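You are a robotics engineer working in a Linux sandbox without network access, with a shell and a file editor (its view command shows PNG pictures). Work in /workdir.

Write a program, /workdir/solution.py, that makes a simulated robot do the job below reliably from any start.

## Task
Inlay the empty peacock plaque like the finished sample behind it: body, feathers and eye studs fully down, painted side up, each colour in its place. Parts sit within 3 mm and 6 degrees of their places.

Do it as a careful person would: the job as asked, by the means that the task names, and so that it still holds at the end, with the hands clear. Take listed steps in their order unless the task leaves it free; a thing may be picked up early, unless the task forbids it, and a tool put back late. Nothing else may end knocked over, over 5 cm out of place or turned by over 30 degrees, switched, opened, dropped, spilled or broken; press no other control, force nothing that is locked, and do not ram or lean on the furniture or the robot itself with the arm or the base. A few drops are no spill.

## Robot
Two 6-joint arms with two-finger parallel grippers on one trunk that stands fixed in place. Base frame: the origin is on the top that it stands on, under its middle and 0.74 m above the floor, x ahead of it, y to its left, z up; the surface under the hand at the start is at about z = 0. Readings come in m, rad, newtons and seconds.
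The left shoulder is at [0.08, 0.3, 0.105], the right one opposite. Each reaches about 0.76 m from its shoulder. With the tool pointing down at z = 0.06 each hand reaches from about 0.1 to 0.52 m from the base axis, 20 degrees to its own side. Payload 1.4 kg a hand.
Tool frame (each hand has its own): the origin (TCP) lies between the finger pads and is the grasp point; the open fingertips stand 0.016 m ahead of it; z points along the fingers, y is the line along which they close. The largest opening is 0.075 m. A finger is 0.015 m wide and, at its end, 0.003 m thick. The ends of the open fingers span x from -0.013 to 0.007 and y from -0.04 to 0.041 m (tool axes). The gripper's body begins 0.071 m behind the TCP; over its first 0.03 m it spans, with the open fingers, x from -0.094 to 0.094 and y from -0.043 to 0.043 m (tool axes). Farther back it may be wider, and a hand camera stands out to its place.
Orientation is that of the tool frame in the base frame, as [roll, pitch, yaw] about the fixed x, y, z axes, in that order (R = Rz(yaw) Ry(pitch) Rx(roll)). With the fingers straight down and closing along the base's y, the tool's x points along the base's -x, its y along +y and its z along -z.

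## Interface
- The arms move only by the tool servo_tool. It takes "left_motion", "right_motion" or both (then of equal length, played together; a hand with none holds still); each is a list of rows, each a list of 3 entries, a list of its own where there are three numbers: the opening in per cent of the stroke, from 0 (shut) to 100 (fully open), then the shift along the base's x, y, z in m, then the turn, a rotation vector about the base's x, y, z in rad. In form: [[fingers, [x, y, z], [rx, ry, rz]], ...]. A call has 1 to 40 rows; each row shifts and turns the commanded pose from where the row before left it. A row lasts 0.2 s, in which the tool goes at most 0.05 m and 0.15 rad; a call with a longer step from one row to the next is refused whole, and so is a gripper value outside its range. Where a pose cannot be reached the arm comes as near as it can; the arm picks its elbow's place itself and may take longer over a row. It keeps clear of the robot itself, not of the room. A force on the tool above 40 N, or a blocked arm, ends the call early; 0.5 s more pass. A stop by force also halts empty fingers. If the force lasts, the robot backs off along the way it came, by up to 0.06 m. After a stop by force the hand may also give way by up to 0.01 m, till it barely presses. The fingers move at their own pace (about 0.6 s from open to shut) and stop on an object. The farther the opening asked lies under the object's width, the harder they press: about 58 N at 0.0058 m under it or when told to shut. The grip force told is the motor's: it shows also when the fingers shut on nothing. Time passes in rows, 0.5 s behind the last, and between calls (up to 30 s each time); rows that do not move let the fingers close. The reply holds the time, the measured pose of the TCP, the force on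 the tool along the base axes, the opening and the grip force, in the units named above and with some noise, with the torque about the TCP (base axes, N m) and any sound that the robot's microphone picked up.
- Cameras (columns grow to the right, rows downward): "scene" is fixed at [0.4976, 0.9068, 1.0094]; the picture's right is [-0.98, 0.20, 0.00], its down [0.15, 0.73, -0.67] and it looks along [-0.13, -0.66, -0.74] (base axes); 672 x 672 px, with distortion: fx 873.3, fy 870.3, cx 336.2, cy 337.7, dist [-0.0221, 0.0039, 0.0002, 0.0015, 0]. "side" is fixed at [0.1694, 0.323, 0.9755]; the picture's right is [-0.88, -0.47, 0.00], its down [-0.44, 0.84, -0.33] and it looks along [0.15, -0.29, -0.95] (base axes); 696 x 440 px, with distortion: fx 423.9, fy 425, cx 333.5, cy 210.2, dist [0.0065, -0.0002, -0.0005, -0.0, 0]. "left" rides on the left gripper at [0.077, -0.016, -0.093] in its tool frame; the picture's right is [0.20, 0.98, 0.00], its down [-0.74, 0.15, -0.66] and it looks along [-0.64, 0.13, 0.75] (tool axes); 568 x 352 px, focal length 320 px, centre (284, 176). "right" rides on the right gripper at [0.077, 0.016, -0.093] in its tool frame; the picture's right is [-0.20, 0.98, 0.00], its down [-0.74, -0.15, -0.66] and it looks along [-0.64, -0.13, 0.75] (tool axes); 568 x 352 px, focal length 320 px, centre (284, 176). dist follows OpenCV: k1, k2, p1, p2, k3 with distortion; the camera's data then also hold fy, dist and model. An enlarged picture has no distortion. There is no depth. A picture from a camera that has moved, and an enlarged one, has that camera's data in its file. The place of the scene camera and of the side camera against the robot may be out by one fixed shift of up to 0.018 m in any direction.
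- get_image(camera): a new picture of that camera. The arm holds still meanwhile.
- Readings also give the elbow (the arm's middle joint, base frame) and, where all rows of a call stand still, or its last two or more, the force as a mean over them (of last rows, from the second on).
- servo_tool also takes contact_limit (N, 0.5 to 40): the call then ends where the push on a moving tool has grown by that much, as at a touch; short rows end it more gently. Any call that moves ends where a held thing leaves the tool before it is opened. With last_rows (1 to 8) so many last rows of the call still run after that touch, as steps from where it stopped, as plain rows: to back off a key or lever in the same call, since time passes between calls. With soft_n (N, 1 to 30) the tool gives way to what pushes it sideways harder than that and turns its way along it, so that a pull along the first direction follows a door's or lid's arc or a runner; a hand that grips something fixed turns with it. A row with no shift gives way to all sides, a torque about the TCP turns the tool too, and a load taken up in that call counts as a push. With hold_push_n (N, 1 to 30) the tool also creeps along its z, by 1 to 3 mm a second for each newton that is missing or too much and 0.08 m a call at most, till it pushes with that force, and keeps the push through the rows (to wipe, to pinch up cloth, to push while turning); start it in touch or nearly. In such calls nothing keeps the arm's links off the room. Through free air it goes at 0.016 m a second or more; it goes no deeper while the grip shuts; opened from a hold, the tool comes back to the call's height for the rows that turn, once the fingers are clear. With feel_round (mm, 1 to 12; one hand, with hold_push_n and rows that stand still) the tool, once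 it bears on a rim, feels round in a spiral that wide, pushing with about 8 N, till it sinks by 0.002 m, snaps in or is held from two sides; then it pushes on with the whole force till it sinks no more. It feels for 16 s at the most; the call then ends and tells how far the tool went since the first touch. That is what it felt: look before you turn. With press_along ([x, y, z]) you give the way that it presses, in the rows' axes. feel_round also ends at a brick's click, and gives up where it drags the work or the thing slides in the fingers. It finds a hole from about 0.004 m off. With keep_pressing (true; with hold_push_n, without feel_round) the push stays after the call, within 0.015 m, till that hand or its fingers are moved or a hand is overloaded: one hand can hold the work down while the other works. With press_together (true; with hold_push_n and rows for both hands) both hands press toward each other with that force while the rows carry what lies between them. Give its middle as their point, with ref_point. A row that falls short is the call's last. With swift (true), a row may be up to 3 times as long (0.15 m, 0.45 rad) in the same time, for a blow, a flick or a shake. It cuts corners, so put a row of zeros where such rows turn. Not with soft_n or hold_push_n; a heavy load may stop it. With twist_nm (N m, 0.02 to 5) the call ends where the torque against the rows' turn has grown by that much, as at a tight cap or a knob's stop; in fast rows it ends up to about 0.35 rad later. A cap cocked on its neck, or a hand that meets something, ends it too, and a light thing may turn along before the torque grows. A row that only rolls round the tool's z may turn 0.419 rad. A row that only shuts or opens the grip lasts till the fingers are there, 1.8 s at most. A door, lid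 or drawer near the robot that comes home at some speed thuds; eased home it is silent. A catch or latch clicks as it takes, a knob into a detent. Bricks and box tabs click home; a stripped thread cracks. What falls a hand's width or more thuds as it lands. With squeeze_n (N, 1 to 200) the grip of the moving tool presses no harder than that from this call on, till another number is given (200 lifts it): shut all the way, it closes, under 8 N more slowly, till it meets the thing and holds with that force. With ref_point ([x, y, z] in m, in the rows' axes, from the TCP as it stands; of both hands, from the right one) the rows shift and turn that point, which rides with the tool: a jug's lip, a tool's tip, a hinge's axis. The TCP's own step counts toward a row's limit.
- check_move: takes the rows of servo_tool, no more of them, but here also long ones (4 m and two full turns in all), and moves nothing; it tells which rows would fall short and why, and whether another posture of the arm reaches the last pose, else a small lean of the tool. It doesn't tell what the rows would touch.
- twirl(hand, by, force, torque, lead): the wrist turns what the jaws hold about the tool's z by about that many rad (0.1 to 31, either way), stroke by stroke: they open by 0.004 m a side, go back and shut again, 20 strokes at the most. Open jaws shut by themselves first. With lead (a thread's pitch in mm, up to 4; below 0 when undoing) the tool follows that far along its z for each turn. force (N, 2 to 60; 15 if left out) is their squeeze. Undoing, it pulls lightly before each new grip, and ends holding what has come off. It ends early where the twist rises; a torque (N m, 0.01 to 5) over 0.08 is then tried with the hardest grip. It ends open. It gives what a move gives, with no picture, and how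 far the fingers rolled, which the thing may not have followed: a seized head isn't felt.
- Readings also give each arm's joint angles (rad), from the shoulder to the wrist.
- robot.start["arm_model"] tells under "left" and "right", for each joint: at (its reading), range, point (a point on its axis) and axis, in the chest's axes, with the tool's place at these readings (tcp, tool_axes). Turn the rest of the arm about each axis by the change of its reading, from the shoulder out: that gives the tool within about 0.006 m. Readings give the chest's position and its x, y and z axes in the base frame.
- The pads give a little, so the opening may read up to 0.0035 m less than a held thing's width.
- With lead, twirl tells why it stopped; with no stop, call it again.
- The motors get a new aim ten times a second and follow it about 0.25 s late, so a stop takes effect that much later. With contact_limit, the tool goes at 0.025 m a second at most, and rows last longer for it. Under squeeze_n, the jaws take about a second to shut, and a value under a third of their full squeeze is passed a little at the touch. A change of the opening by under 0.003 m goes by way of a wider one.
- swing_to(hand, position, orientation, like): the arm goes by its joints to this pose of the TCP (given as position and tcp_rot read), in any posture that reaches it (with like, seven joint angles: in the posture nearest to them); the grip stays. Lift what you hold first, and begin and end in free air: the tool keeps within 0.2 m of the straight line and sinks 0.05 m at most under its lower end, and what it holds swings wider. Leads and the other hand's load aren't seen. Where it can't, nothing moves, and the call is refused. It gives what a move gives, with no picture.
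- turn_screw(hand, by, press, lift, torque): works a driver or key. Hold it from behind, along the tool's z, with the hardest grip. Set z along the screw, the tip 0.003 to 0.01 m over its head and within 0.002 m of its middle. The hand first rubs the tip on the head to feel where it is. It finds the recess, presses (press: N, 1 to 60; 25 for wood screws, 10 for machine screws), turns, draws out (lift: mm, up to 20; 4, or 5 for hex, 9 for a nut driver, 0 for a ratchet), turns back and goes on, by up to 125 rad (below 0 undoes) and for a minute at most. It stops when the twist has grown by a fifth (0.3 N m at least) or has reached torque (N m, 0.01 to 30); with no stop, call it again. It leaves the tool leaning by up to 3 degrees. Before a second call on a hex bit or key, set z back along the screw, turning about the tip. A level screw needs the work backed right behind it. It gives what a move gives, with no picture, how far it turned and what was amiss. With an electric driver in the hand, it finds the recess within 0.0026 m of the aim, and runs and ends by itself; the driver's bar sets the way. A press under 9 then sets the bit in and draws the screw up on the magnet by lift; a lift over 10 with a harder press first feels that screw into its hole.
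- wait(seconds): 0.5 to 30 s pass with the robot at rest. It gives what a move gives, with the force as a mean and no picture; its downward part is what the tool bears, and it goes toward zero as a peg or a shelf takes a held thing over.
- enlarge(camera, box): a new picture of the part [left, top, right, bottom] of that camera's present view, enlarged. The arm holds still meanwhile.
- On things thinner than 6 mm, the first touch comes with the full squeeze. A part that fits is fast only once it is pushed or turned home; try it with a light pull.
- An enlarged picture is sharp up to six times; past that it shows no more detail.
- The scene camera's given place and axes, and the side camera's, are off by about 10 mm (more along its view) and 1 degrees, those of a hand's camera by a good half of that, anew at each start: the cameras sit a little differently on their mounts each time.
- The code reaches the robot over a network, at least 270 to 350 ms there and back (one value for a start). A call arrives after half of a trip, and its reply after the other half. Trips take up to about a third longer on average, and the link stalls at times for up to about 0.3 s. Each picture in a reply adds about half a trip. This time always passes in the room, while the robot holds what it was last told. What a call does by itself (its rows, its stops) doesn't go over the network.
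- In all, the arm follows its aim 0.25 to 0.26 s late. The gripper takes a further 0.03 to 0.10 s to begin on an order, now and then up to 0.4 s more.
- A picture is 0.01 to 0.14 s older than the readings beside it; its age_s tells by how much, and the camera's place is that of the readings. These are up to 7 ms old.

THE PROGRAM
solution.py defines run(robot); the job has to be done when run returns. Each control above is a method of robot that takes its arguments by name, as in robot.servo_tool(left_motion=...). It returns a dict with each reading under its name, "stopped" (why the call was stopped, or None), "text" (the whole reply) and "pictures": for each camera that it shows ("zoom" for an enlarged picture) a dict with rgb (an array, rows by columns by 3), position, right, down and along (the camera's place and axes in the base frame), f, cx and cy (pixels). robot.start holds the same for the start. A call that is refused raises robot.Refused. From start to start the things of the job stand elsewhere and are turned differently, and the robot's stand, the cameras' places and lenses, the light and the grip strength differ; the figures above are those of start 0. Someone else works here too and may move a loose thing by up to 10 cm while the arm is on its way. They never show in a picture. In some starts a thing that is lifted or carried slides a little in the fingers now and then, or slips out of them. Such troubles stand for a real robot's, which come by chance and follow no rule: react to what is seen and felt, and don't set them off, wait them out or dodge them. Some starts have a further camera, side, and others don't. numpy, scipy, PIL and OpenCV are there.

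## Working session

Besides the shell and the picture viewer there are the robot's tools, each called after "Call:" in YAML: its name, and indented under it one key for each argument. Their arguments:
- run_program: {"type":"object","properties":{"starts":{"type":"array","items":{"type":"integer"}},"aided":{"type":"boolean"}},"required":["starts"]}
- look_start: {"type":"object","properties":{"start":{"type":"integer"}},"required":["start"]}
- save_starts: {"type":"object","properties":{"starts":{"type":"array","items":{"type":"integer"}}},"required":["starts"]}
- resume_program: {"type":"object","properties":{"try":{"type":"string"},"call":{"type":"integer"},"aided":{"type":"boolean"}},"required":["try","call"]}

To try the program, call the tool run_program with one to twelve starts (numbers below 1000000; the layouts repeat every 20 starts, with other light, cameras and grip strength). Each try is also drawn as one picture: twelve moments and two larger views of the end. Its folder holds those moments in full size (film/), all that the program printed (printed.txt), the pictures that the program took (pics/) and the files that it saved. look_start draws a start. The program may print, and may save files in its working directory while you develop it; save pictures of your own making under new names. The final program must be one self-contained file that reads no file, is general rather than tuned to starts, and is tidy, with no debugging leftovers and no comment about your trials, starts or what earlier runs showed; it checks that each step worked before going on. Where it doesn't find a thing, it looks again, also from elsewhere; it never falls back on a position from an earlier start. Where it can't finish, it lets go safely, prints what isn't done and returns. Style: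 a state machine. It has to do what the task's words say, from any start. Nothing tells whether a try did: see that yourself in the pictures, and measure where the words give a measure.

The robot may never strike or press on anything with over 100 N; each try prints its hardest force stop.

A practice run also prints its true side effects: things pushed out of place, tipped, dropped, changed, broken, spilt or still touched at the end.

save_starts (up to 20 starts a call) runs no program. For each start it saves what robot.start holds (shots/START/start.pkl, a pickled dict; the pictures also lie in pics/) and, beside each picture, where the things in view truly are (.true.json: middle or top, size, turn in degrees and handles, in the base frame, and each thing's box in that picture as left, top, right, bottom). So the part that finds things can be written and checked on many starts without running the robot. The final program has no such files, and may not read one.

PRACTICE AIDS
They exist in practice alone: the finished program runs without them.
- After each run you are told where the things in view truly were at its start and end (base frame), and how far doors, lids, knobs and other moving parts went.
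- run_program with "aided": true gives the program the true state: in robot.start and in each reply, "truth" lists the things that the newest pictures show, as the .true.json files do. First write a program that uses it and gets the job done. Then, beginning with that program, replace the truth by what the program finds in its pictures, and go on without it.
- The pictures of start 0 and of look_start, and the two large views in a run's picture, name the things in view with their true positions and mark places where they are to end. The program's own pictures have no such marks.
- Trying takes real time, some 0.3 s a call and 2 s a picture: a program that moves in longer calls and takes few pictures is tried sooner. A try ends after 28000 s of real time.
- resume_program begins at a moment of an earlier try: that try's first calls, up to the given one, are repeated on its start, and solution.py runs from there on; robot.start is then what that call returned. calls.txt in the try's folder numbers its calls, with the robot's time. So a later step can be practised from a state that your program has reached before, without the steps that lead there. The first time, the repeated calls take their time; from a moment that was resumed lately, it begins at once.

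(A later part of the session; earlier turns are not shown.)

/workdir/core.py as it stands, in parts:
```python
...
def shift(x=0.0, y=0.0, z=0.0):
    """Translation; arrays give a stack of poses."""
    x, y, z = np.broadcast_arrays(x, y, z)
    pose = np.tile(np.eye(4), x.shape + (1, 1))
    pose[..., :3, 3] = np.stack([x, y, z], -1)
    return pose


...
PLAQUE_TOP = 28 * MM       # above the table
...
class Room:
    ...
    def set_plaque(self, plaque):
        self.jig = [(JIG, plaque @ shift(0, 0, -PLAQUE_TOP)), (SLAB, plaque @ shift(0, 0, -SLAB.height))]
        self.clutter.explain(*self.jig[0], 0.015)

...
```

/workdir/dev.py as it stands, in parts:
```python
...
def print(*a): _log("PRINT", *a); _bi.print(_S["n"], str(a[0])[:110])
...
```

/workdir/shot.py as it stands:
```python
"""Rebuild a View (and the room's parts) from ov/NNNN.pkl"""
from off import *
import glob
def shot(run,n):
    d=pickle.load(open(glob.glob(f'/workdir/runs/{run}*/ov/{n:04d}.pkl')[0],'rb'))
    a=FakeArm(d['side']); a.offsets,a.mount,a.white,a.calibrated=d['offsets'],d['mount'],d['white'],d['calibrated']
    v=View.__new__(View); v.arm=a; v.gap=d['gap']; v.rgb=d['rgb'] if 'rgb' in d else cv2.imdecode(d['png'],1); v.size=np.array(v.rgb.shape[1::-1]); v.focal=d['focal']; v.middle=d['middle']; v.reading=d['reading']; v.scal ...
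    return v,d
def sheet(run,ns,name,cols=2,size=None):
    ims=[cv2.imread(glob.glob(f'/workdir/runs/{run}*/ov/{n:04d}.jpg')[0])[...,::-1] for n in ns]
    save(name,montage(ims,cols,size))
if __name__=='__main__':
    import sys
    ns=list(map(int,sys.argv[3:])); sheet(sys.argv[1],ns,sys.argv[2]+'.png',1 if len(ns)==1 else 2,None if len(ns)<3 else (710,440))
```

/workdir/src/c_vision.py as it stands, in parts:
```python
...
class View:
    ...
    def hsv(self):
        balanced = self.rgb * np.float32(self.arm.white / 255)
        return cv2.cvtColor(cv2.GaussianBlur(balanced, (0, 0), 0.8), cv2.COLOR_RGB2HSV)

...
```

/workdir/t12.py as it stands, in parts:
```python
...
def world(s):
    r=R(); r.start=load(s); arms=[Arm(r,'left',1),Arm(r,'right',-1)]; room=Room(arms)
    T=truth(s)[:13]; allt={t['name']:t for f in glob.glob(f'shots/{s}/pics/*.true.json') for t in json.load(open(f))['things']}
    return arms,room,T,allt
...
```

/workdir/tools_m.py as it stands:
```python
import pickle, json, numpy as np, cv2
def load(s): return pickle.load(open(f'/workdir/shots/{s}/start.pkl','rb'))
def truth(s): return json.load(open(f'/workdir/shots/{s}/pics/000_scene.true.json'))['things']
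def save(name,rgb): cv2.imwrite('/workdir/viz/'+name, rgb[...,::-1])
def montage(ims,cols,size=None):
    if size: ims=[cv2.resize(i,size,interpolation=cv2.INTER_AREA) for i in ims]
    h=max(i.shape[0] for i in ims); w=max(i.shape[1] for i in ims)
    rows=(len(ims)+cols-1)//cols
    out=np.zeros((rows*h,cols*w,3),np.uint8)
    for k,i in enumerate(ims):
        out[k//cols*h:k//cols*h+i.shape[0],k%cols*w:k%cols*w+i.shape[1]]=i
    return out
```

```bash
cd /workdir && sed -n '/^# Outlines\|^BODY\|^FEATHER\|^FINGER\|^STUD\|^SAMPLE\|^JIG\|^PLAQUE/,+3p' src/a_geometry.py | head -90; grep -n "SAMPLE_STANCE" src/*.py
```

```text
PLAQUE_TOP = 28 * MM       # above the table
EYE_RADIUS = 113.2 * MM    # from the middle of the fan to a feather's hole

# The plaque's frame lies in its top face at the middle of the fan, with x toward the fan's crown.
FEATHER_POCKET = np.vstack([_HALF_POCKET, (_HALF_POCKET * [1, -1])[-2::-1]])
BODY_POCKET = np.array([[54.8, 24.07], [48.33, 7.07], [31.4, 7.07], [9.34, 23.1], [-9.4, 23.1],
                        [-24.16, 12.57], [-24.16, -12.57], [-9.4, -23.1], [9.34, -23.1], [29.37, -9.08],
                        [57.4, -9.08], [67.13, -2.56], [67.13, 8.33]]) * MM
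FEATHER_SEATS = turn("z", np.array([80, 48, 16, -16, -48, -80]) * DEG) @ shift(EYE_RADIUS, 0, -POCKET_DEPTH)
BODY_SEAT = shift(-28 * MM, 0, -POCKET_DEPTH)
_FAN = 156.86 * MM * turn("z", np.arange(-84, 85, 12) * DEG)[:, :2, 0]
PLAQUE_LOOPS = [at_height(np.vstack([_FAN, [[-62.72 * MM, 0.156], [-62.72 * MM, -0.156]]]), 0)] + [
PLAQUE_MIDDLE = np.array([0.047, 0, 0])
SAMPLE_STANCE = shift(0, 0, 0.074) @ turn("y", -62 * DEG)

PLAQUE = Solid([[loop] for loop in PLAQUE_LOOPS], 2.5 * MM)
PLAQUE_FACE = Prism([loop[:, :2] for loop in PLAQUE_LOOPS], POCKET_DEPTH)
JIG = Prism([rectangle(-0.08, 0.174, -0.175, 0.175)], 19 * MM)
_WALL = [(0, 0.8 * MM), (0, 20 * MM)]
BODY = Prism([inset(BODY_POCKET, PLAY)], 20 * MM, _WALL)
FEATHER = Prism([inset(FEATHER_POCKET, PLAY), circle(11.1 * MM, 36)[::-1]], 20 * MM, _WALL)
STUD = Prism([circle(10 * MM, 36)], 32 * MM, [(1 * MM, 0), (0, 1 * MM), (0, 31 * MM), (1 * MM, 32 * MM)])
END_FOR_END = shift(0, 0, STUD.height) @ turn("y", math.pi)

STUD_LEANS = np.concatenate([_HEADINGS[::2] @ shift(0, 0, 5 * MM) @ turn("y", tilt * DEG) for tilt in (25, 55)])

# Sections of a finger in the tool frame: z, least and greatest x, inner and outer face.
FINGER = np.array([[-64.4, -94, 7, 4, 27], [-53.3, -65.3, 6.9, 3.1, 24.2], [-12.4, -28.2, 6.8, 0.5, 7.1],
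src/a_geometry.py:233:SAMPLE_STANCE = shift(0, 0, 0.074) @ turn("y", -62 * DEG)
src/d_finding.py:126:        frame = plaque @ shift(behind, 0.04) @ turn("z", swivel) @ SAMPLE_STANCE
src/h_job.py:278:        pose = self.plaque @ shift(0.28, 0.04) @ SAMPLE_STANCE
```

```bash
cd /workdir && cat > t36.py <<'EOF'
from t12 import *
import sys
def setup(s):
    arms,room,T,allt=world(s)
    p=allt.get('empty peacock plaque') or allt.get('plaque jig'); c=p['centre'] if p else [0.364,allt['lotus petal']['centre'][1]-0.419 if 'lotus petal' in allt else .08]
    pl=shift(c[0]-.047,c[1],PLAQUE_TOP); room.set_plaque(pl)
    sm=allt.get('finished sample')
    return arms,room,T,allt,pl,sm
if __name__=='__main__':
  for s in range(20):
    arms,room,T,allt,pl,sm=setup(s)
    print(s,pl[:2,3],sm and (np.array(sm['centre']),sm['yaw'],np.array(sm['size'])))
EOF
python3 t36.py; grep -h "fit.*find_sample\|fit.*read_sample" runs/013*/dev.txt | cut -c1-170; grep -h "STATE READ_SAMPLE" runs/013*/dev.txt | cut -c1-250
```

```text
0 [0.32 0.08] None
1 [0.32 0.18] (array([0.59, 0.19, 0.12]), -89.0, array([0.31, 0.15, 0.24]))
2 [0.32 0.06] None
3 [0.32 0.08] None
4 [0.32 0.18] (array([0.64, 0.23, 0.12]), -91.0, array([0.31, 0.15, 0.24]))
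5 [0.32 0.13] (array([0.63, 0.15, 0.12]), -83.0, array([0.31, 0.15, 0.24]))
6 [0.32 0.06] None
7 [0.32 0.06] None
8 [0.32 0.08] None
9 [0.32 0.13] (array([0.64, 0.24, 0.12]), -91.0, array([0.31, 0.15, 0.24]))
10 [ 0.32 -0.02] None
11 [0.32 0.08] None
12 [0.32 0.08] None
13 [0.32 0.13] (array([0.62, 0.18, 0.12]), -98.0, array([0.31, 0.15, 0.24]))
14 [ 0.32 -0.02] None
15 [ 0.32 -0.02] None
16 [0.32 0.06] None
17 [0.32 0.08] None
18 [ 0.32 -0.02] None
19 [0.32 0.18] (array([0.6 , 0.26, 0.12]), -95.0, array([0.31, 0.15, 0.24]))
[  33   87.8   93]     fit find_sample cream [564.4 195.2 102.2   1.9 -63.7   2.2] moved [-2.2 -1.3  4.6  1.  -1.7  0.1] s0.89 n358
[  33   87.8   93]     fit find_sample cream [564.7 195.3 102.9   1.5 -62.    2.1] moved [ -1.7  -1.2 -17.5   0.7  -0.    0.2] s1.00 n360
[  33   87.8   94]     fit find_sample cream [564.7 195.3 102.9   1.5 -62.    2.1] moved [ -2.   -1.2 -39.6   0.7  -0.    0.2] s1.00 n425
[  33   85.7   92]     fit find_sample cream [621.8  76.2 103.3  -2.4 -61.9  -3.8] moved [-3.7 -0.6  2.1 -2.3  0.  -1.1] s0.87 n368
[  33   85.7   92]     fit find_sample cream [621.8  76.5 103.4  -2.6 -61.8  -3.9] moved [  4.2   3.7 -19.9  -2.4   0.1  -1.1] s0.89 n236
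[  33   85.7   93]     fit find_sample cream [621.9  76.2 103.5  -2.4 -61.8  -3.6] moved [  6.9   0.9 -24.8   8.4   0.2   4.7] s0.91 n278
[  35   89.4   97]     fit find_sample cream [624.4  75.2 100.7  -2.2 -62.1  -3.5] moved [-0.7 -5.5 -1.4 -2.  -0.1 -0.9] s0.99 n356
[  35   89.4   97]     fit find_sample cream [624.3  75.1 100.7  -2.2 -62.1  -3.5] moved [ -1.   14.3 -23.4  -1.9  -0.1  -1. ] s1.00 n191
[  35   89.4   98]     fit find_sample cream [623.9  75.  100.9  -2.3 -61.9  -3.5] moved [ -0.5 -13.7  21.2  -2.    0.   -0.8] s0.73 n479
[  33   89.3   93]     fit find_sample cream [619.1 102.6 101.   -3.2 -61.9  -5.1] moved [-2.9 -2.3  3.4 -4.8  0.  -2.4] s0.97 n508
[  33   89.3   93]     fit find_sample cream [618.9 102.6 101.2  -3.3 -61.9  -5.1] moved [ -2.6 -14.3  25.7  -4.8  -0.   -2.4] s0.73 n576
[  33   89.3   93]     fit find_sample cream [619.3 102.7 101.   -3.3 -61.9  -5. ] moved [  1.    1.3 -11.5   5.8   0.    3.4] s0.97 n352
[  35   94.5   99]     fit find_sample cream [617.8 105.5 103.2  -2.9 -61.5  -4.8] moved [ 2.  -4.3 -8.6  6.2  0.5  3.4] s0.98 n425
[  35   94.5   99]     fit find_sample cream [617.5 106.2 103.1  -3.3 -61.6  -5.4] moved [  1.9   5.2 -16.3  -5.    0.3  -2.6] s0.98 n427
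[  35   94.5   99]     fit find_sample cream [617.4 106.2 102.9  -3.4 -61.8  -5.4] moved [-2.   5.3  5.8 -5.   0.1 -2.6] s0.91 n458
[  31   84.6   90]     fit find_sample cream [599.9 242.9 103.4  -0.7 -61.9  -1.5] moved [-5.  -2.5  4.8 -1.5  0.1 -1. ] s0.92 n366
[  31   84.6   90]     fit find_sample cream [596.3 242.6 102.6  -0.8 -62.5  -3.1] moved [  0.4   5.1 -14.4  -2.4  -0.5  -2.2] s0.89 n257
[  31   84.6   90]     fit find_sample cream [599.4 242.9 103.7  -0.8 -61.7  -1.6] moved [ -9.2   6.1  13.4 -12.2   0.3  -6.6] s0.74 n372
[  31   81.9   87] STATE READ_SAMPLE plaque [319.6 185.   28.    0.    0.    1.8] [ 2.3 -0.2  0.1  0.4 -1.2  2.8] [ 1.7 -4.5  0.6 -0.  -0.9 -0.2] [ 2.   1.  -0.7 -2.5 -2.3  1.2] [-1.3 -4.7 -3.6  0.2  0.4 -0.1]
[  30   77.1   84] STATE READ_SAMPLE plaque [323.3  74.   28.    0.    0.   -1.8] [-1.6  0.3 -0.6 -2.4  0.6 -1.4] [-0.6 -0.4 13.2  0.2 -0.3 -0.1] [-3.   0.4  0.4  2.   2.   0.9] [ 4.7 -0.8 -3.5  0.1 -0.3  0.2]
[  31   82.3   86] STATE READ_SAMPLE plaque [323.   26.9  28.    0.    0.   -0.4] [ 0.5 -0.2  0.2 -1.8 -2.7 -2.6] [ 2.2  5.9 14.  -0.5 -0.2 -0.2] [-1.4  0.6  0.1  0.5  0.7  0.4] [ 0.9 -0.1  0.5 -0.6  0.  -0.2]
[  29   76.5   82] STATE READ_SAMPLE plaque [304.9 128.5  28.    0.    0.    0.2] [-0.5 -0.3  0.7  2.5  1.7 -0.3] [-0.8 -2.7 -1.1 -0.2  0.1 -0.1] [ 0.5  0.7  0.2  3.  -1.9  2.8] [-1.9 -2.1  4.2  0.1 -0.1  0.1]
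```

Call:
run_program:
  starts: [122,128,134,137,139]

```text
start 122: the program ran to its end; ended at 2207 s after 886 calls; force stops 4, the hardest at 40 N; side effects: none; picture: runs/014_start122/film.png
truly, at the start (base frame, m): peacock body middle [0.549, -0.223, 0.01], turned -89.0 degrees; tail feather middle [0.542, 0.315, 0.01], turned 24.0 degrees; eye stud middle [0.464, -0.253, 0.016], turned -72.0 degrees; tail feather middle [0.378, -0.227, 0.01], turned 82.0 degrees; eye stud middle [0.265, -0.311, 0.016], turned -62.0 degrees; tail feather middle [0.145, 0.284, 0.01], turned 1.0 degrees; eye stud middle [0.361, -0.286, 0.016], turned -107.0 degrees; tail feather middle [0.137, -0.139, 0.01], turned -31.0 degrees; eye stud middle [0.471, -0.373, 0.016], turned -91.0 degrees; tail feather middle [0.441, 0.301, 0.01], turned -174.0 degrees; eye stud middle [0.208, -0.335, 0.016], turned -59.0 degrees; tail feather middle [0.284, 0.274, 0.01], turned -9.0 degrees; eye stud middle [0.429, -0.303, 0.016], turned 132.0 degrees; lotus petal middle [0.293, 0.449, 0.053], turned -90.0 degrees; lotus petal middle [0.413, 0.483, 0.053], turned -90.0 degrees; petal rack middle [0.347, 0.525, 0.014], turned -90.0 degrees
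truly, at the end (base frame, m): peacock body middle [0.28, 0.072, 0.03], turned -87.0 degrees; tail feather middle [0.385, 0.341, 0.01], turned 118.0 degrees; eye stud middle [0.367, -0.007, 0.036], turned 170.0 degrees; tail feather middle [0.31, -0.025, 0.03], turned -167.0 degrees; eye stud middle [0.397, 0.047, 0.036], turned -136.0 degrees; tail feather middle [0.145, 0.284, 0.01], turned 1.0 degrees; eye stud middle [0.361, -0.286, 0.016], turned -107.0 degrees; tail feather middle [0.385, 0.05, 0.03], turned -103.0 degrees; eye stud middle [0.359, 0.16, 0.036], turned -53.0 degrees; tail feather middle [0.358, 0.002, 0.03], turned -135.0 degrees; eye stud middle [0.295, 0.185, 0.03], turned 179.0 degrees; tail feather middle [0.35, 0.151, 0.03], turned -39.0 degrees; eye stud middle [0.312, -0.037, 0.036], turned 177.0 degrees; lotus petal middle [0.293, 0.449, 0.053], turned -90.0 degrees; lotus petal middle [0.293, 0.525, 0.053], turned -90.0 degrees; lotus petal middle [0.413, 0.483, 0.053], turned -90.0 degrees
187 the purple part is not down in the seat of feather 2
211 the purple part is not down in the seat of feather 2
238 approach: the right arm was stopped: right hand out of reach, approached as far as the arm can
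445 the green part is no longer seen in the seat of feather 1
445 the purple part is no longer seen in the seat of feather 2
465 align: the part is held too far askew
522 align: the part is held too far askew
589 align: the seat of feather 1 is not recognised
646 insert: the left arm was stopped: stopped in row 8 (left hand): the force on the tool passed its limit at 40 N
688 insert: the left arm was stopped: stopped in row 10 (left hand): the force on the tool passed its limit at 40 
731 insert: the left arm was stopped: stopped in row 9 (left hand): the force on the tool passed its limit at 40 N
790 align: the left arm was stopped: stopped in row 5 (left hand): the force on the tool passed its limit at 40 N 
802 the purple part is not where it was
885 not done: the green part for feather 1
885 not done: the purple part for feather 2
885 not done: the teal part for feather 3
885 not done: the pink part for stud 3
calls 886 sim 2206.5 real 2812

start 128: the program ran to its end; ended at 998 s after 411 calls; force stops 0; side effects: none; picture: runs/014_start128/film.png
truly, at the start (base frame, m): peacock body middle [0.43, -0.176, 0.01], turned -130.0 degrees; tail feather middle [0.57, 0.344, 0.01], turned 20.0 degrees; eye stud middle [0.522, -0.138, 0.016], turned -22.0 degrees; tail feather middle [0.343, -0.194, 0.01], turned 179.0 degrees; eye stud middle [0.459, -0.26, 0.016], turned -99.0 degrees; tail feather middle [0.205, 0.317, 0.01], turned 22.0 degrees; eye stud middle [0.325, -0.272, 0.016], turned -118.0 degrees; tail feather middle [0.273, -0.187, 0.01], turned 173.0 degrees; eye stud middle [0.549, -0.296, 0.016], turned -125.0 degrees; tail feather middle [0.423, 0.381, 0.01], turned 29.0 degrees; eye stud middle [0.166, -0.196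, 0.016], turned -110.0 degrees; tail feather middle [0.312, 0.327, 0.01], turned -8.0 degrees; eye stud middle [0.363, -0.339, 0.016], turned -110.0 degrees; lotus petal middle [0.293, 0.499, 0.053], turned -90.0 degrees; empty peacock plaque middle [0.364, 0.08, 0.02], turned -90.0 degrees; lotus petal middle [0.413, 0.533, 0.053], turned -90.0 degrees
truly, at the end (base frame, m): peacock body middle [0.31, 0.079, 0.03], turned -89.0 degrees; tail feather middle [0.335, 0.179, 0.03], turned -10.0 degrees; eye stud middle [0.393, -0.004, 0.036], turned -144.0 degrees; tail feather middle [0.334, -0.019, 0.03], turned -170.0 degrees; eye stud middle [0.426, 0.049, 0.036], turned 128.0 degrees; tail feather middle [0.413, 0.107, 0.03], turned -74.0 degrees; eye stud middle [0.424, 0.11, 0.036], turned -56.0 degrees; tail feather middle [0.414, 0.052, 0.03], turned -106.0 degrees; eye stud middle [0.392, 0.164, 0.036], turned 90.0 degrees; tail feather middle [0.385, 0.005, 0.03], turned -138.0 degrees; eye stud middle [0.337, 0.192, 0.036], turned -145.0 degrees; tail feather middle [0.384, 0.154, 0.03], turned -42.0 degrees; eye stud middle [0.336, -0.032, 0.036], turned -67.0 degrees; lotus petal middle [0.293, 0.499, 0.053], turned -90.0 degrees; lotus petal middle [0.293, 0.575, 0.053], turned -90.0 degrees; lotus petal middle [0.413, 0.533, 0.053], turned -90.0 degrees
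197 the teal part is not down in the seat of feather 3
calls 411 sim 997.4 real 1076

start 134: the program ran to its end; ended at 978 s after 401 calls; force stops 0; side effects: none; picture: runs/014_start134/film.png
truly, at the start (base frame, m): peacock body middle [0.421, -0.257, 0.01], turned -166.0 degrees; tail feather middle [0.57, 0.153, 0.01], turned -54.0 degrees; eye stud middle [0.494, -0.354, 0.016], turned -120.0 degrees; tail feather middle [0.35, -0.309, 0.01], turned -178.0 degrees; eye stud middle [0.209, -0.369, 0.016], turned -114.0 degrees; tail feather middle [0.245, 0.285, 0.01], turned 154.0 degrees; eye stud middle [0.488, -0.297, 0.016], turned -120.0 degrees; tail feather middle [0.135, -0.188, 0.01], turned -167.0 degrees; eye stud middle [0.473, -0.462, 0.016], turned -96.0 degrees; tail feather middle [0.465, 0.257, 0.01], turned -13.0 degrees; eye stud middle [0.348, -0.424, 0.016], turned 141.0 degrees; tail feather middle [0.334, 0.25, 0.01], turned 21.0 degrees; eye stud middle [0.278, -0.309, 0.016], turned -82.0 degrees; lotus petal middle [0.413, 0.433, 0.053], turned -90.0 degrees; lotus petal middle [0.293, 0.399, 0.053], turned -90.0 degrees; petal rack middle [0.347, 0.475, 0.014], turned -90.0 degrees
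truly, at the end (base frame, m): peacock body middle [0.311, -0.02, 0.03], turned -91.0 degrees; tail feather middle [0.336, 0.079, 0.03], turned -11.0 degrees; eye stud middle [0.392, -0.104, 0.036], turned -154.0 degrees; tail feather middle [0.334, -0.12, 0.03], turned -171.0 degrees; eye stud middle [0.209, -0.369, 0.016], turned -114.0 degrees; tail feather middle [0.415, 0.007, 0.03], turned -74.0 degrees; eye stud middle [0.336, -0.132, 0.036], turned -33.0 degrees; tail feather middle [0.135, -0.188, 0.01], turned -167.0 degrees; eye stud middle [0.393, 0.063, 0.036], turned 113.0 degrees; tail feather middle [0.384, -0.095, 0.03], turned -138.0 degrees; eye stud middle [0.338, 0.091, 0.036], turned -18.0 degrees; tail feather middle [0.385, 0.054, 0.03], turned -43.0 degrees; eye stud middle [0.426, 0.009, 0.036], turned 71.0 degrees; lotus petal middle [0.293, 0.399, 0.053], turned -90.0 degrees; lotus petal middle [0.293, 0.475, 0.053], turned -90.0 degrees; lotus petal middle [0.293, 0.551, 0.053], turned -90.0 degrees
243 grip: the left arm was stopped: left hand out of reach, approached as far as the arm can
251 grip: the left arm was stopped: left hand out of reach, approached as far as the arm can
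259 grip: the left arm was stopped: left hand out of reach, approached as far as the arm can
267 grip: the left arm was stopped: left hand out of reach, approached as far as the arm can
275 grip: the left arm was stopped: left hand out of reach, approached as far as the arm can
283 grip: the left arm was stopped: left hand out of reach, approached as far as the arm can
400 not done: the green part for feather 4
400 not done: the yellow part for stud 4
calls 401 sim 978.3 real 1052

start 137: the program ran to its end; ended at 362 s after 154 calls; force stops 0; side effects: none; picture: runs/014_start137/film.png
truly, at the start (base frame, m): peacock body middle [0.469, -0.161, 0.01], turned -136.0 degrees; tail feather middle [0.595, 0.3, 0.01], turned 174.0 degrees; eye stud middle [0.472, -0.246, 0.016], turned -116.0 degrees; tail feather middle [0.35, -0.168, 0.01], turned 162.0 degrees; eye stud middle [0.227, -0.245, 0.016], turned -115.0 degrees; tail feather middle [0.178, 0.317, 0.01], turned 32.0 degrees; eye stud middle [0.346, -0.3, 0.016], turned -122.0 degrees; tail feather middle [0.164, -0.069, 0.01], turned 177.0 degrees; eye stud middle [0.551, -0.277, 0.016], turned -81.0 degrees; tail feather middle [0.442, 0.364, 0.01], turned -4.0 degrees; eye stud middle [0.33, -0.357, 0.016], turned -59.0 degrees; tail feather middle [0.29, 0.327, 0.01], turned 18.0 degrees; eye stud middle [0.291, -0.28, 0.016], turned -24.0 degrees; lotus petal middle [0.293, 0.499, 0.053], turned -90.0 degrees; empty peacock plaque middle [0.364, 0.08, 0.02], turned -90.0 degrees; plaque jig middle [0.364, 0.08, 0.009], turned -90.0 degrees
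truly, at the end (base frame, m): peacock body middle [0.469, -0.161, 0.01], turned -136.0 degrees; tail feather middle [0.595, 0.3, 0.01], turned 174.0 degrees; eye stud middle [0.472, -0.246, 0.016], turned -116.0 degrees; tail feather middle [0.35, -0.168, 0.01], turned 162.0 degrees; eye stud middle [0.227, -0.245, 0.016], turned -115.0 degrees; tail feather middle [0.178, 0.317, 0.01], turned 32.0 degrees; eye stud middle [0.346, -0.3, 0.016], turned -122.0 degrees; tail feather middle [0.164, -0.069, 0.01], turned 177.0 degrees; eye stud middle [0.551, -0.277, 0.016], turned -81.0 degrees; tail feather middle [0.442, 0.364, 0.01], turned -4.0 degrees; eye stud middle [0.33, -0.357, 0.016], turned -59.0 degrees; tail feather middle [0.29, 0.327, 0.01], turned 18.0 degrees; eye stud middle [0.291, -0.28, 0.016], turned -24.0 degrees; lotus petal middle [0.293, 0.499, 0.053], turned -90.0 degrees; lotus petal middle [0.293, 0.575, 0.053], turned -90.0 degrees; lotus petal middle [0.413, 0.533, 0.053], turned -90.0 degrees
51 calibrate: the views of the plaque disagree
103 calibrate: the views of the plaque disagree
153 calibrate: the views of the plaque disagree
153 not done: nothing is inlaid
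calls 154 sim 361.4 real 351

start 139: the program ran to its end; ended at 1222 s after 482 calls; force stops 0; side effects: none; picture: runs/014_start139/film.png
truly, at the start (base frame, m): peacock body middle [0.547, 0.02, 0.01], turned -17.0 degrees; tail feather middle [0.575, 0.484, 0.01], turned 168.0 degrees; eye stud middle [0.6, -0.1, 0.016], turned -77.0 degrees; tail feather middle [0.354, -0.096, 0.01], turned -167.0 degrees; eye stud middle [0.207, -0.114, 0.016], turned -114.0 degrees; tail feather middle [0.208, 0.458, 0.01], turned -20.0 degrees; eye stud middle [0.433, -0.051, 0.016], turned -85.0 degrees; tail feather middle [0.182, 0.053, 0.01], turned -173.0 degrees; eye stud middle [0.403, -0.251, 0.016], turned -58.0 degrees; tail feather middle [0.424, 0.44, 0.01], turned -22.0 degrees; eye stud middle [0.124, -0.164, 0.016], turned -17.0 degrees; tail feather middle [0.325, 0.481, 0.01], turned 9.0 degrees; eye stud middle [0.428, -0.136, 0.016], turned -58.0 degrees; empty peacock plaque middle [0.364, 0.18, 0.02], turned -90.0 degrees; plaque jig middle [0.364, 0.18, 0.009], turned -90.0 degrees; finished sample middle [0.602, 0.257, 0.121], turned -95.0 degrees
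truly, at the end (base frame, m): peacock body middle [0.312, 0.18, 0.03], turned -90.0 degrees; tail feather middle [0.414, 0.153, 0.03], turned -105.0 degrees; eye stud middle [0.337, 0.29, 0.036], turned 34.0 degrees; tail feather middle [0.336, 0.082, 0.03], turned -170.0 degrees; eye stud middle [0.393, 0.264, 0.036], turned 24.0 degrees; tail feather middle [0.385, 0.105, 0.03], turned -138.0 degrees; eye stud middle [0.426, 0.213, 0.036], turned 110.0 degrees; tail feather middle [0.334, 0.278, 0.03], turned -10.0 degrees; eye stud middle [0.426, 0.15, 0.036], turned 124.0 degrees; tail feather middle [0.414, 0.209, 0.03], turned -74.0 degrees; eye stud middle [0.393, 0.096, 0.036], turned 9.0 degrees; tail feather middle [0.385, 0.255, 0.03], turned -41.0 degrees; eye stud middle [0.339, 0.069, 0.036], turned 73.0 degrees; lotus petal middle [0.293, 0.599, 0.053], turned -90.0 degrees; lotus petal middle [0.293, 0.675, 0.053], turned -90.0 degrees; lotus petal middle [0.413, 0.633, 0.053], turned -90.0 degrees
calls 482 sim 1221.9 real 1396
```

```bash
cd /workdir && grep -E "look|fit|PRINT|STATE" runs/014_start137/dev.txt | head -70 | sed -E 's/^\[ *([0-9]+) +[0-9.]+ +[0-9]+\]/\1/; s/\[ +/[/g; s/ +/ /g; s/moved \[[^]]*\]//' | cut -c1-120; sed -n '1,110p' src/d_finding.py
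```

```text
0 STATE FIND_PLAQUE 
4 look l x1.0 q [-31. -27. 15. -21. -29. 87.]
4 fit find_plaque cream [325.3 66.4 34.2 -0.5 -2.2 -2.8]  s0.84 n594
4 STATE CALIBRATE 
6 look l x1.0 q [-54. 3. 9. -44. 9. 107.]
6 fit find_plaque cream [270.4 231.4 28. 0. 0. 12.2]  s0.00 n0
9 look l x1.0 q [-71. -29. 38. -26. 34. -97.]
9 fit find_plaque cream [121.7 196.1 27.8 -0. 0.1 -9.1]  s0.00 n1
12 look l x1.0 q [-1. -13. 16. -11. -33. -4.]
12 fit find_plaque cream [110.9 98.1 29.5 0.1 -0.2 -9. ]  s0.03 n1
14 look l x1.0 q [-39. 27. -16. -13. 8. -69.]
14 fit find_plaque cream [497.8 -89.3 28. 0. 0. -2.8]  s0.00 n0
16 look l x1.0 q [2. -27. 29. -45. -35. 101.]
16 fit find_plaque cream [140.3 273.8 28. 0. 0. -2.8]  s0.00 n0
18 look l x1.0 q [-31. 14. -15. -15. -24. 55.]
18 fit find_plaque cream [418.4 188. 28. 0. 0. -8.8]  s0.00 n0
20 look l x1.0 q [-71. 3. -7. -10. 18. 32.]
20 fit find_plaque cream [111.6 119.1 28. 0. 0. -8.8]  s0.00 n0
22 look l x1.0 q [-64. -3. 10. -12. 38. -42.]
22 fit find_plaque cream [508.3 -119.8 28. 0. 0. -8.8]  s0.00 n0
24 look l x1.0 q [-29. -13. 23. -37. 9. -77.]
24 fit find_plaque cream [216.5 113.9 28. 0. 0. 9.2]  s0.00 n0
26 look l x1.0 q [-38. -23. 14. -19. -2. 31.]
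26 fit find_plaque cream [113.6 97.9 28. 0. 0. -8.8]  s0.00 n0
28 look l x1.0 q [-17. 8. 23. -46. -39. 63.]
28 fit find_plaque cream [339.6 233.9 28. 0. 0. 9.2]  s0.00 n0
30 look l x1.0 q [-32. 18. -20. -9. -23. -20.]
30 fit find_plaque cream [225.6 176.5 28. 0. 0. -11.8]  s0.00 n0
32 look l x1.0 q [-70. 11. -3. -20. 39. -99.]
32 fit find_plaque cream [179.5 156. 27.4 -0. -0.2 -2.2]  s0.01 n2
35 look l x1.0 q [-47. -15. 39. -67. 38. -88.]
35 fit find_plaque cream [240.8 118.7 28. 0. 0. 9.2]  s0.00 n0
39 look r x1.0 q [67. 20. -12. -43. -21. -107.]
39 fit find_plaque cream [316. 81.1 17.7 2. 1.9 0.3]  s1.00 n485
41 look r x1.0 q [55. -12. 18. -35. -5. 89.]
41 fit find_plaque cream [314.4 101.9 29.2 2.3 1. -0. ]  s1.00 n637
43 look r x1.0 q [17. 17. -10. -10. 39. -15.]
43 fit find_plaque cream [326.4 86.9 27.6 2.1 0.5 -0.9]  s1.00 n623
46 look r x1.0 q [22. -19. 40. -68. 38. -77.]
46 fit find_plaque cream [314.9 85.3 26.7 1.7 0.6 1.2]  s1.00 n541
49 look r x1.0 q [67. 37. -23. -14. -43. 43.]
49 fit find_plaque cream [322.8 90. 20.7 1.7 1.4 -0.7]  s1.00 n606
51 look r x1.0 q [42. 21. -26. -11. 10. 81.]
51 fit find_plaque cream [319.3 102.2 30.4 2.6 0.8 -0.6]  s1.00 n683
51 PRINT calibrate: the views of the plaque disagree
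51 STATE FIND_PLAQUE 
54 look l x1.0 q [-32. -26. 14. -21. -29. 88.]
54 fit find_plaque cream [198. 286. 28. 0. 0. 12.2]  s0.00 n0
56 look l x1.0 q [-11. -35. 25. -11. -40. 45.]
56 fit find_plaque cream [263.1 327.8 28. 0. 0. 3.2]  s0.00 n0
58 look l x1.0 q [-43. -18. 19. -13. 29. -56.]
58 fit find_plaque cream [545.6 -34.6 28. 0. 0. 6.2]  s0.00 n0
60 look l x1.0 q [-46. -48. 31. -16. 24. -87.]
60 fit find_plaque cream [308.2 81. 18.7 2.1 0.9 -2.9]  s0.90 n720
60 STATE CALIBRATE 
62 look l x1.0 q [-72. -34. 32. -8. 36. -101.]
62 fit find_plaque cream [90.8 -1.3 28. 0. 0. 3.1]  s0.00 n0
64 look l x1.0 q [14. -11. 17. -22. -36. 107.]
64 fit find_plaque cream [241.2 303.6 28. 0. 0. 3.1]  s0.00 n0
66 look l x1.0 q [-67. -5. 3. -18. 34. 104.]
66 fit find_plaque cream [268.5 -112.3 28. 0. 0. -14.9]  s0.00 n0
68 look l x1.0 q [-9. 3. -4. -10. -11. -43.]
68 fit find_plaque cream [427.7 -51.2 28. 0. 0. 3.1]  s0.00 n0
70 look l x1.0 q [-63. 23. -1. -11. 35. -31.]
70 fit find_plaque cream [453.1 -85.5 28. 0. 0. -2.9]  s0.00 n0
72 look l x1.0 q [-40. 20. -18. -14. -25. 74.]
72 fit find_plaque cream [326.6 149.1 28. 0. 0. -2.9]  s0.00 n0
74 look l x1.0 q [-38. -37. 29. -23. -15. 53.]
74 fit find_plaque cream [351.8 270.1 22.6 0.8 4.5 -11.6]  s0.05 n8
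77 look l x1.0 q [-40. -12. 39. -58. 18. -104.]


# -------------------------------------------------------------------------------- finding

SEATED_SPREAD = np.array([1 * MM, 1 * MM, 5 * MM, 3 * DEG, 3 * DEG, 1 * DEG])


@dataclass(eq=False)
class Part:
    """A body, feather or stud: where it was last seen, and the seat that it fills, if any."""

    paint: str
    pose: np.ndarray
    quality: float = 0         # of the sighting
    askew: bool = False        # it may not lie flat on the table
    oriented: bool = False     # a stud's top has been told from its base
    seat: object = None
    setbacks: int = 0

    @property
    def shape(self):
        return SHAPE_OF[self.paint]

    @property
    def middle(self):
        return apply(self.pose, self.shape.centre)


def plan_view(view, values, frame, half, cell):
    """A picture's values laid out on a square of the frame's xy plane, with 0 where it is unseen."""
    ticks = np.arange(-round(half / cell), round(half / cell) + 1) * cell
    x, y = np.meshgrid(ticks, ticks)
    pixels = view.project(apply(frame, np.stack([x, y, 0 * x], -1)))
    return sample(values * (1 - view.blocked), pixels)


def match_outline(plan, loops, cell, rim, headings):
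    """The pose in a plan at which the filled loops best cover its positive cells, and the score."""
    half = round((max(norm(loop[:, :2], axis=1).max() for loop in loops) + rim) / cell)
    plan = cv2.copyMakeBorder(plan, half, half, half, half, cv2.BORDER_CONSTANT, value=0)
    brush = cv2.getStructuringElement(cv2.MORPH_ELLIPSE, (2 * round(rim / cell) + 1,) * 2)
    best = -np.inf, None
    for angle in headings:
        filled = np.zeros((2 * half + 1,) * 2, np.float32)
        turned = [loop[:, :2] @ turn("z", angle)[:2, :2].T / cell + half for loop in loops]
        cv2.fillPoly(filled, [np.int32(np.round(loop * 16)) for loop in turned], 1, shift=4)
        template = 2 * filled - cv2.dilate(filled, brush)
        scores = cv2.matchTemplate(plan, template, cv2.TM_CCORR) / np.abs(template).sum()
        _, score, _, place = cv2.minMaxLoc(scores)
        if score > best[0]:
            best = score, shift(*(np.array(place) - len(scores) // 2) * cell) @ turn("z", angle)
    return best


def find_plaque(view, guess, within):
    """Fit the plaque, which may lie that far from the guess, to a picture of a roughly known camera."""
    plan = plan_view(view, 2 * view.paint("cream") - 1, guess, 0.17 + within, 3 * MM)
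    _, pose = match_outline(plan, PLAQUE_LOOPS, 3 * MM, 15 * MM, np.arange(-15, 16, 3) * DEG)
    return fit_pose([view], PLAQUE, "cream", guess @ pose, [0.02] * 3 + [4 * DEG] * 3, reach=20)


def is_plaque(fit):
    return fit.good and fit.count > 180 and lean(fit.pose) < 12 * DEG and abs(fit.pose[2, 3] - PLAQUE_TOP) < 0.045


def fit_fingers(views):
    """The tool's pose in the camera's frame, from pictures taken at one opening.

    The dark fingers stand still while the background changes, so they stand out in the
    brightest value of each pixel.
    """
    view = copy.copy(views[0])
    view.rgb = np.max([other.rgb for other in views], 0)
    view.refresh()
    view.blocked = np.zeros(view.rgb.shape[:2], np.float32)
    view.blocked[-60:] = 1
    fingers = Solid([rings[1:] for rings in finger_rings(view.gap)], 1.2 * MM)
    fit = fit_pose([view], fingers, "dark", view.tool, [4 * MM] * 3 + [1 * DEG] * 3, reach=10)
    return view.relative(fit)


def whitening(covariance, shift_noise, turn_noise):
    """Matrix that scales a pose error to units of its uncertainty."""
    floor = np.diag([shift_noise ** 2] * 3 + [turn_noise ** 2] * 3)
    return inv(np.linalg.cholesky(covariance + floor))


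def calibrate(arms, sightings, fingers, plaque):
    """Solve for the arms' joint offsets and camera mounts, and for the level plaque's pose.

    sightings holds (view, fit of the plaque in the camera's frame), and fingers maps an arm to
    the fit of its tool in the camera's frame. Returns the plaque and each sighting's error.
    """
    spread = np.array([2, 0.7, 1, 3, 3, 2]) * DEG, np.array([6 * MM] * 3 + [0.6 * DEG] * 3)
    spread = np.tile(np.concatenate(spread), len(arms))
    scales = [whitening(fit.covariance, 0.6 * MM, 0.15 * DEG) for _, fit in sightings]

    def adopt(values):
        for arm, own in zip(arms, values[3:].reshape(-1, 12)):
            arm.offsets, arm.mount = own[:6], arm.told_mount @ pose_of(own[6:])
        return plaque @ shift(*values[:2]) @ turn("z", values[2])

    def errors(values):
        place = adopt(values)
        seen = [scale @ vector_of(inv(view.arm.tool(view.reading + view.arm.offsets) @ view.arm.mount @ fit.pose) @ place)
                for (view, fit), scale in zip(sightings, scales)]
        held = [whitening(fit.covariance, 0.4 * MM, 0.3 * DEG) @ vector_of(inv(arm.mount @ fit.pose))
                for arm, fit in fingers.items()]
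        return np.concatenate(seen + held + [values[3:] / spread])
```

```bash
cd /workdir && python3 shot.py 014_start137 c5_b 4 6 18 39 && python3 - <<'EOF'
from shot import *
for n in (4,6,18,39):
    v,d=shot('014_start137',n); g=v.rgb.astype(int).sum(2); m=g>np.percentile(g,92)
    print(n,np.median(v.rgb[m],0),np.percentile(v.hsv[m],[10,50,90],axis=0).round(2).tolist())
EOF
```

```text
4 [255. 202. 135.] [[29.51, 0.46, 0.96], [33.35, 0.47, 1.0], [34.78, 0.5, 1.0]]
6 [237. 154. 102.] [[22.73, 0.54, 0.84], [23.16, 0.57, 0.92], [24.47, 0.58, 1.0]]
18 [248. 163. 109.] [[22.68, 0.55, 0.92], [23.06, 0.57, 0.96], [23.72, 0.57, 1.0]]
39 [234. 207. 161.] [[36.16, 0.3, 0.84], [37.29, 0.31, 0.91], [38.49, 0.32, 0.95]]
```

View /workdir/viz/c5_b.png

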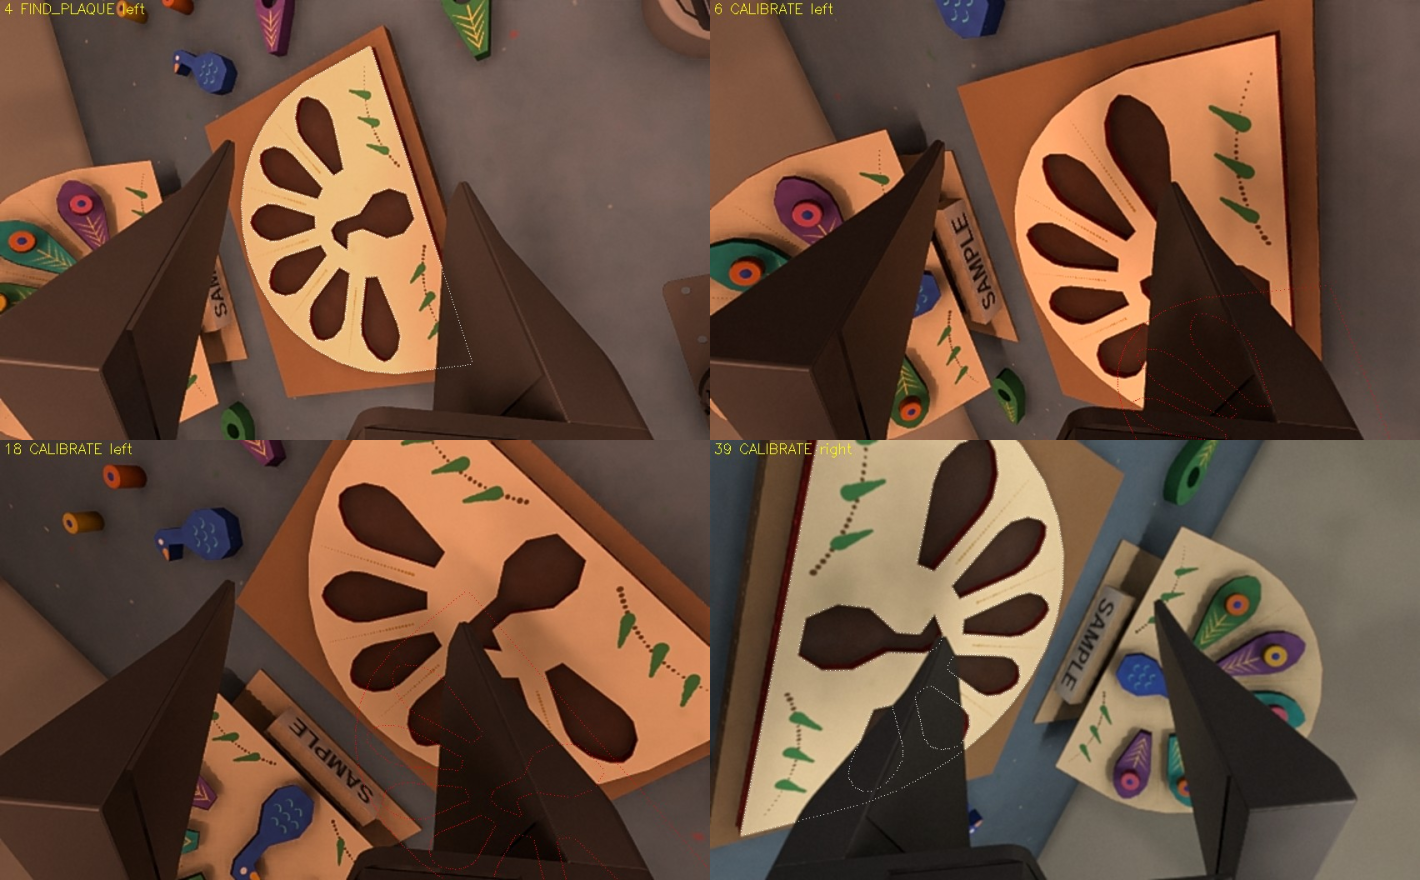

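Call:
save_starts:
  starts: [200,201,202,203,204,205,206,207,208,209,210,211,212,213,214,215,216,217,218,219]

```text
shots/200: start.pkl, pics/000_scene.true.json, pics/000_right.true.json, pics/000_left.true.json, pics/000_side.true.json
shots/201: start.pkl, pics/000_scene.true.json, pics/000_right.true.json, pics/000_left.true.json, pics/000_side.true.json
shots/202: start.pkl, pics/000_scene.true.json, pics/000_right.true.json, pics/000_left.true.json, pics/000_side.true.json
shots/203: start.pkl, pics/000_scene.true.json, pics/000_right.true.json, pics/000_left.true.json, pics/000_side.true.json
shots/204: start.pkl, pics/000_scene.true.json, pics/000_right.true.json, pics/000_left.true.json, pics/000_side.true.json
shots/205: start.pkl, pics/000_scene.true.json, pics/000_right.true.json, pics/000_left.true.json, pics/000_side.true.json
shots/206: start.pkl, pics/000_scene.true.json, pics/000_right.true.json, pics/000_left.true.json, pics/000_side.true.json
shots/207: start.pkl, pics/000_scene.true.json, pics/000_right.true.json, pics/000_left.true.json, pics/000_side.true.json
shots/208: start.pkl, pics/000_scene.true.json, pics/000_right.true.json, pics/000_left.true.json, pics/000_side.true.json
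shots/209: start.pkl, pics/000_scene.true.json, pics/000_right.true.json, pics/000_left.true.json, pics/000_side.true.json
shots/210: start.pkl, pics/000_scene.true.json, pics/000_right.true.json, pics/000_left.true.json, pics/000_side.true.json
shots/211: start.pkl, pics/000_scene.true.json, pics/000_right.true.json, pics/000_left.true.json, pics/000_side.true.json
shots/212: start.pkl, pics/000_scene.true.json, pics/000_right.true.json, pics/000_left.true.json, pics/000_side.true.json
shots/213: start.pkl, pics/000_scene.true.json, pics/000_right.true.json, pics/000_left.true.json, pics/000_side.true.json
shots/214: start.pkl, pics/000_scene.true.json, pics/000_right.true.json, pics/000_left.true.json, pics/000_side.true.json
shots/215: start.pkl, pics/000_scene.true.json, pics/000_right.true.json, pics/000_left.true.json, pics/000_side.true.json
shots/216: start.pkl, pics/000_scene.true.json, pics/000_right.true.json, pics/000_left.true.json, pics/000_side.true.json
shots/217: start.pkl, pics/000_scene.true.json, pics/000_right.true.json, pics/000_left.true.json, pics/000_side.true.json
shots/218: start.pkl, pics/000_scene.true.json, pics/000_right.true.json, pics/000_left.true.json, pics/000_side.true.json
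shots/219: start.pkl, pics/000_scene.true.json, pics/000_right.true.json, pics/000_left.true.json, pics/000_side.true.json
```

Call:
save_starts:
  starts: [220,221,222,223,224,225,226,227,228,229,230,231,232,233,234,235,236,237,238,137]

```text
shots/220: start.pkl, pics/000_scene.true.json, pics/000_right.true.json, pics/000_left.true.json, pics/000_side.true.json
shots/221: start.pkl, pics/000_scene.true.json, pics/000_right.true.json, pics/000_left.true.json, pics/000_side.true.json
shots/222: start.pkl, pics/000_scene.true.json, pics/000_right.true.json, pics/000_left.true.json, pics/000_side.true.json
shots/223: start.pkl, pics/000_scene.true.json, pics/000_right.true.json, pics/000_left.true.json, pics/000_side.true.json
shots/224: start.pkl, pics/000_scene.true.json, pics/000_right.true.json, pics/000_left.true.json, pics/000_side.true.json
shots/225: start.pkl, pics/000_scene.true.json, pics/000_right.true.json, pics/000_left.true.json, pics/000_side.true.json
shots/226: start.pkl, pics/000_scene.true.json, pics/000_right.true.json, pics/000_left.true.json, pics/000_side.true.json
shots/227: start.pkl, pics/000_scene.true.json, pics/000_right.true.json, pics/000_left.true.json, pics/000_side.true.json
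shots/228: start.pkl, pics/000_scene.true.json, pics/000_right.true.json, pics/000_left.true.json, pics/000_side.true.json
shots/229: start.pkl, pics/000_scene.true.json, pics/000_right.true.json, pics/000_left.true.json, pics/000_side.true.json
shots/230: start.pkl, pics/000_scene.true.json, pics/000_right.true.json, pics/000_left.true.json, pics/000_side.true.json
shots/231: start.pkl, pics/000_scene.true.json, pics/000_right.true.json, pics/000_left.true.json, pics/000_side.true.json
shots/232: start.pkl, pics/000_scene.true.json, pics/000_right.true.json, pics/000_left.true.json, pics/000_side.true.json
shots/233: start.pkl, pics/000_scene.true.json, pics/000_right.true.json, pics/000_left.true.json, pics/000_side.true.json
shots/234: start.pkl, pics/000_scene.true.json, pics/000_right.true.json, pics/000_left.true.json, pics/000_side.true.json
shots/235: start.pkl, pics/000_scene.true.json, pics/000_right.true.json, pics/000_left.true.json, pics/000_side.true.json
shots/236: start.pkl, pics/000_scene.true.json, pics/000_right.true.json, pics/000_left.true.json, pics/000_side.true.json
shots/237: start.pkl, pics/000_scene.true.json, pics/000_right.true.json, pics/000_left.true.json, pics/000_side.true.json
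shots/238: start.pkl, pics/000_scene.true.json, pics/000_right.true.json, pics/000_left.true.json, pics/000_side.true.json
shots/137: start.pkl, pics/000_scene.true.json, pics/000_right.true.json, pics/000_left.true.json, pics/000_side.true.json
```

```bash
cd /workdir && python3 - <<'EOF'
from off import *
S=list(range(200,239))+[137]
ims=[]
for s in S:
    st=load(s)
    for h in ('left','right'):
        im=cv2.resize(np.asarray(st['pictures'][h]['rgb']),(190,118),interpolation=cv2.INTER_AREA).copy(); cv2.putText(im,f'{s}{h[0]}',(2,12),0,.4,(255,255,0),1); ims.append(im)
save('c5_c.png',montage(ims,8))
EOF
```

```text
(no output)
```

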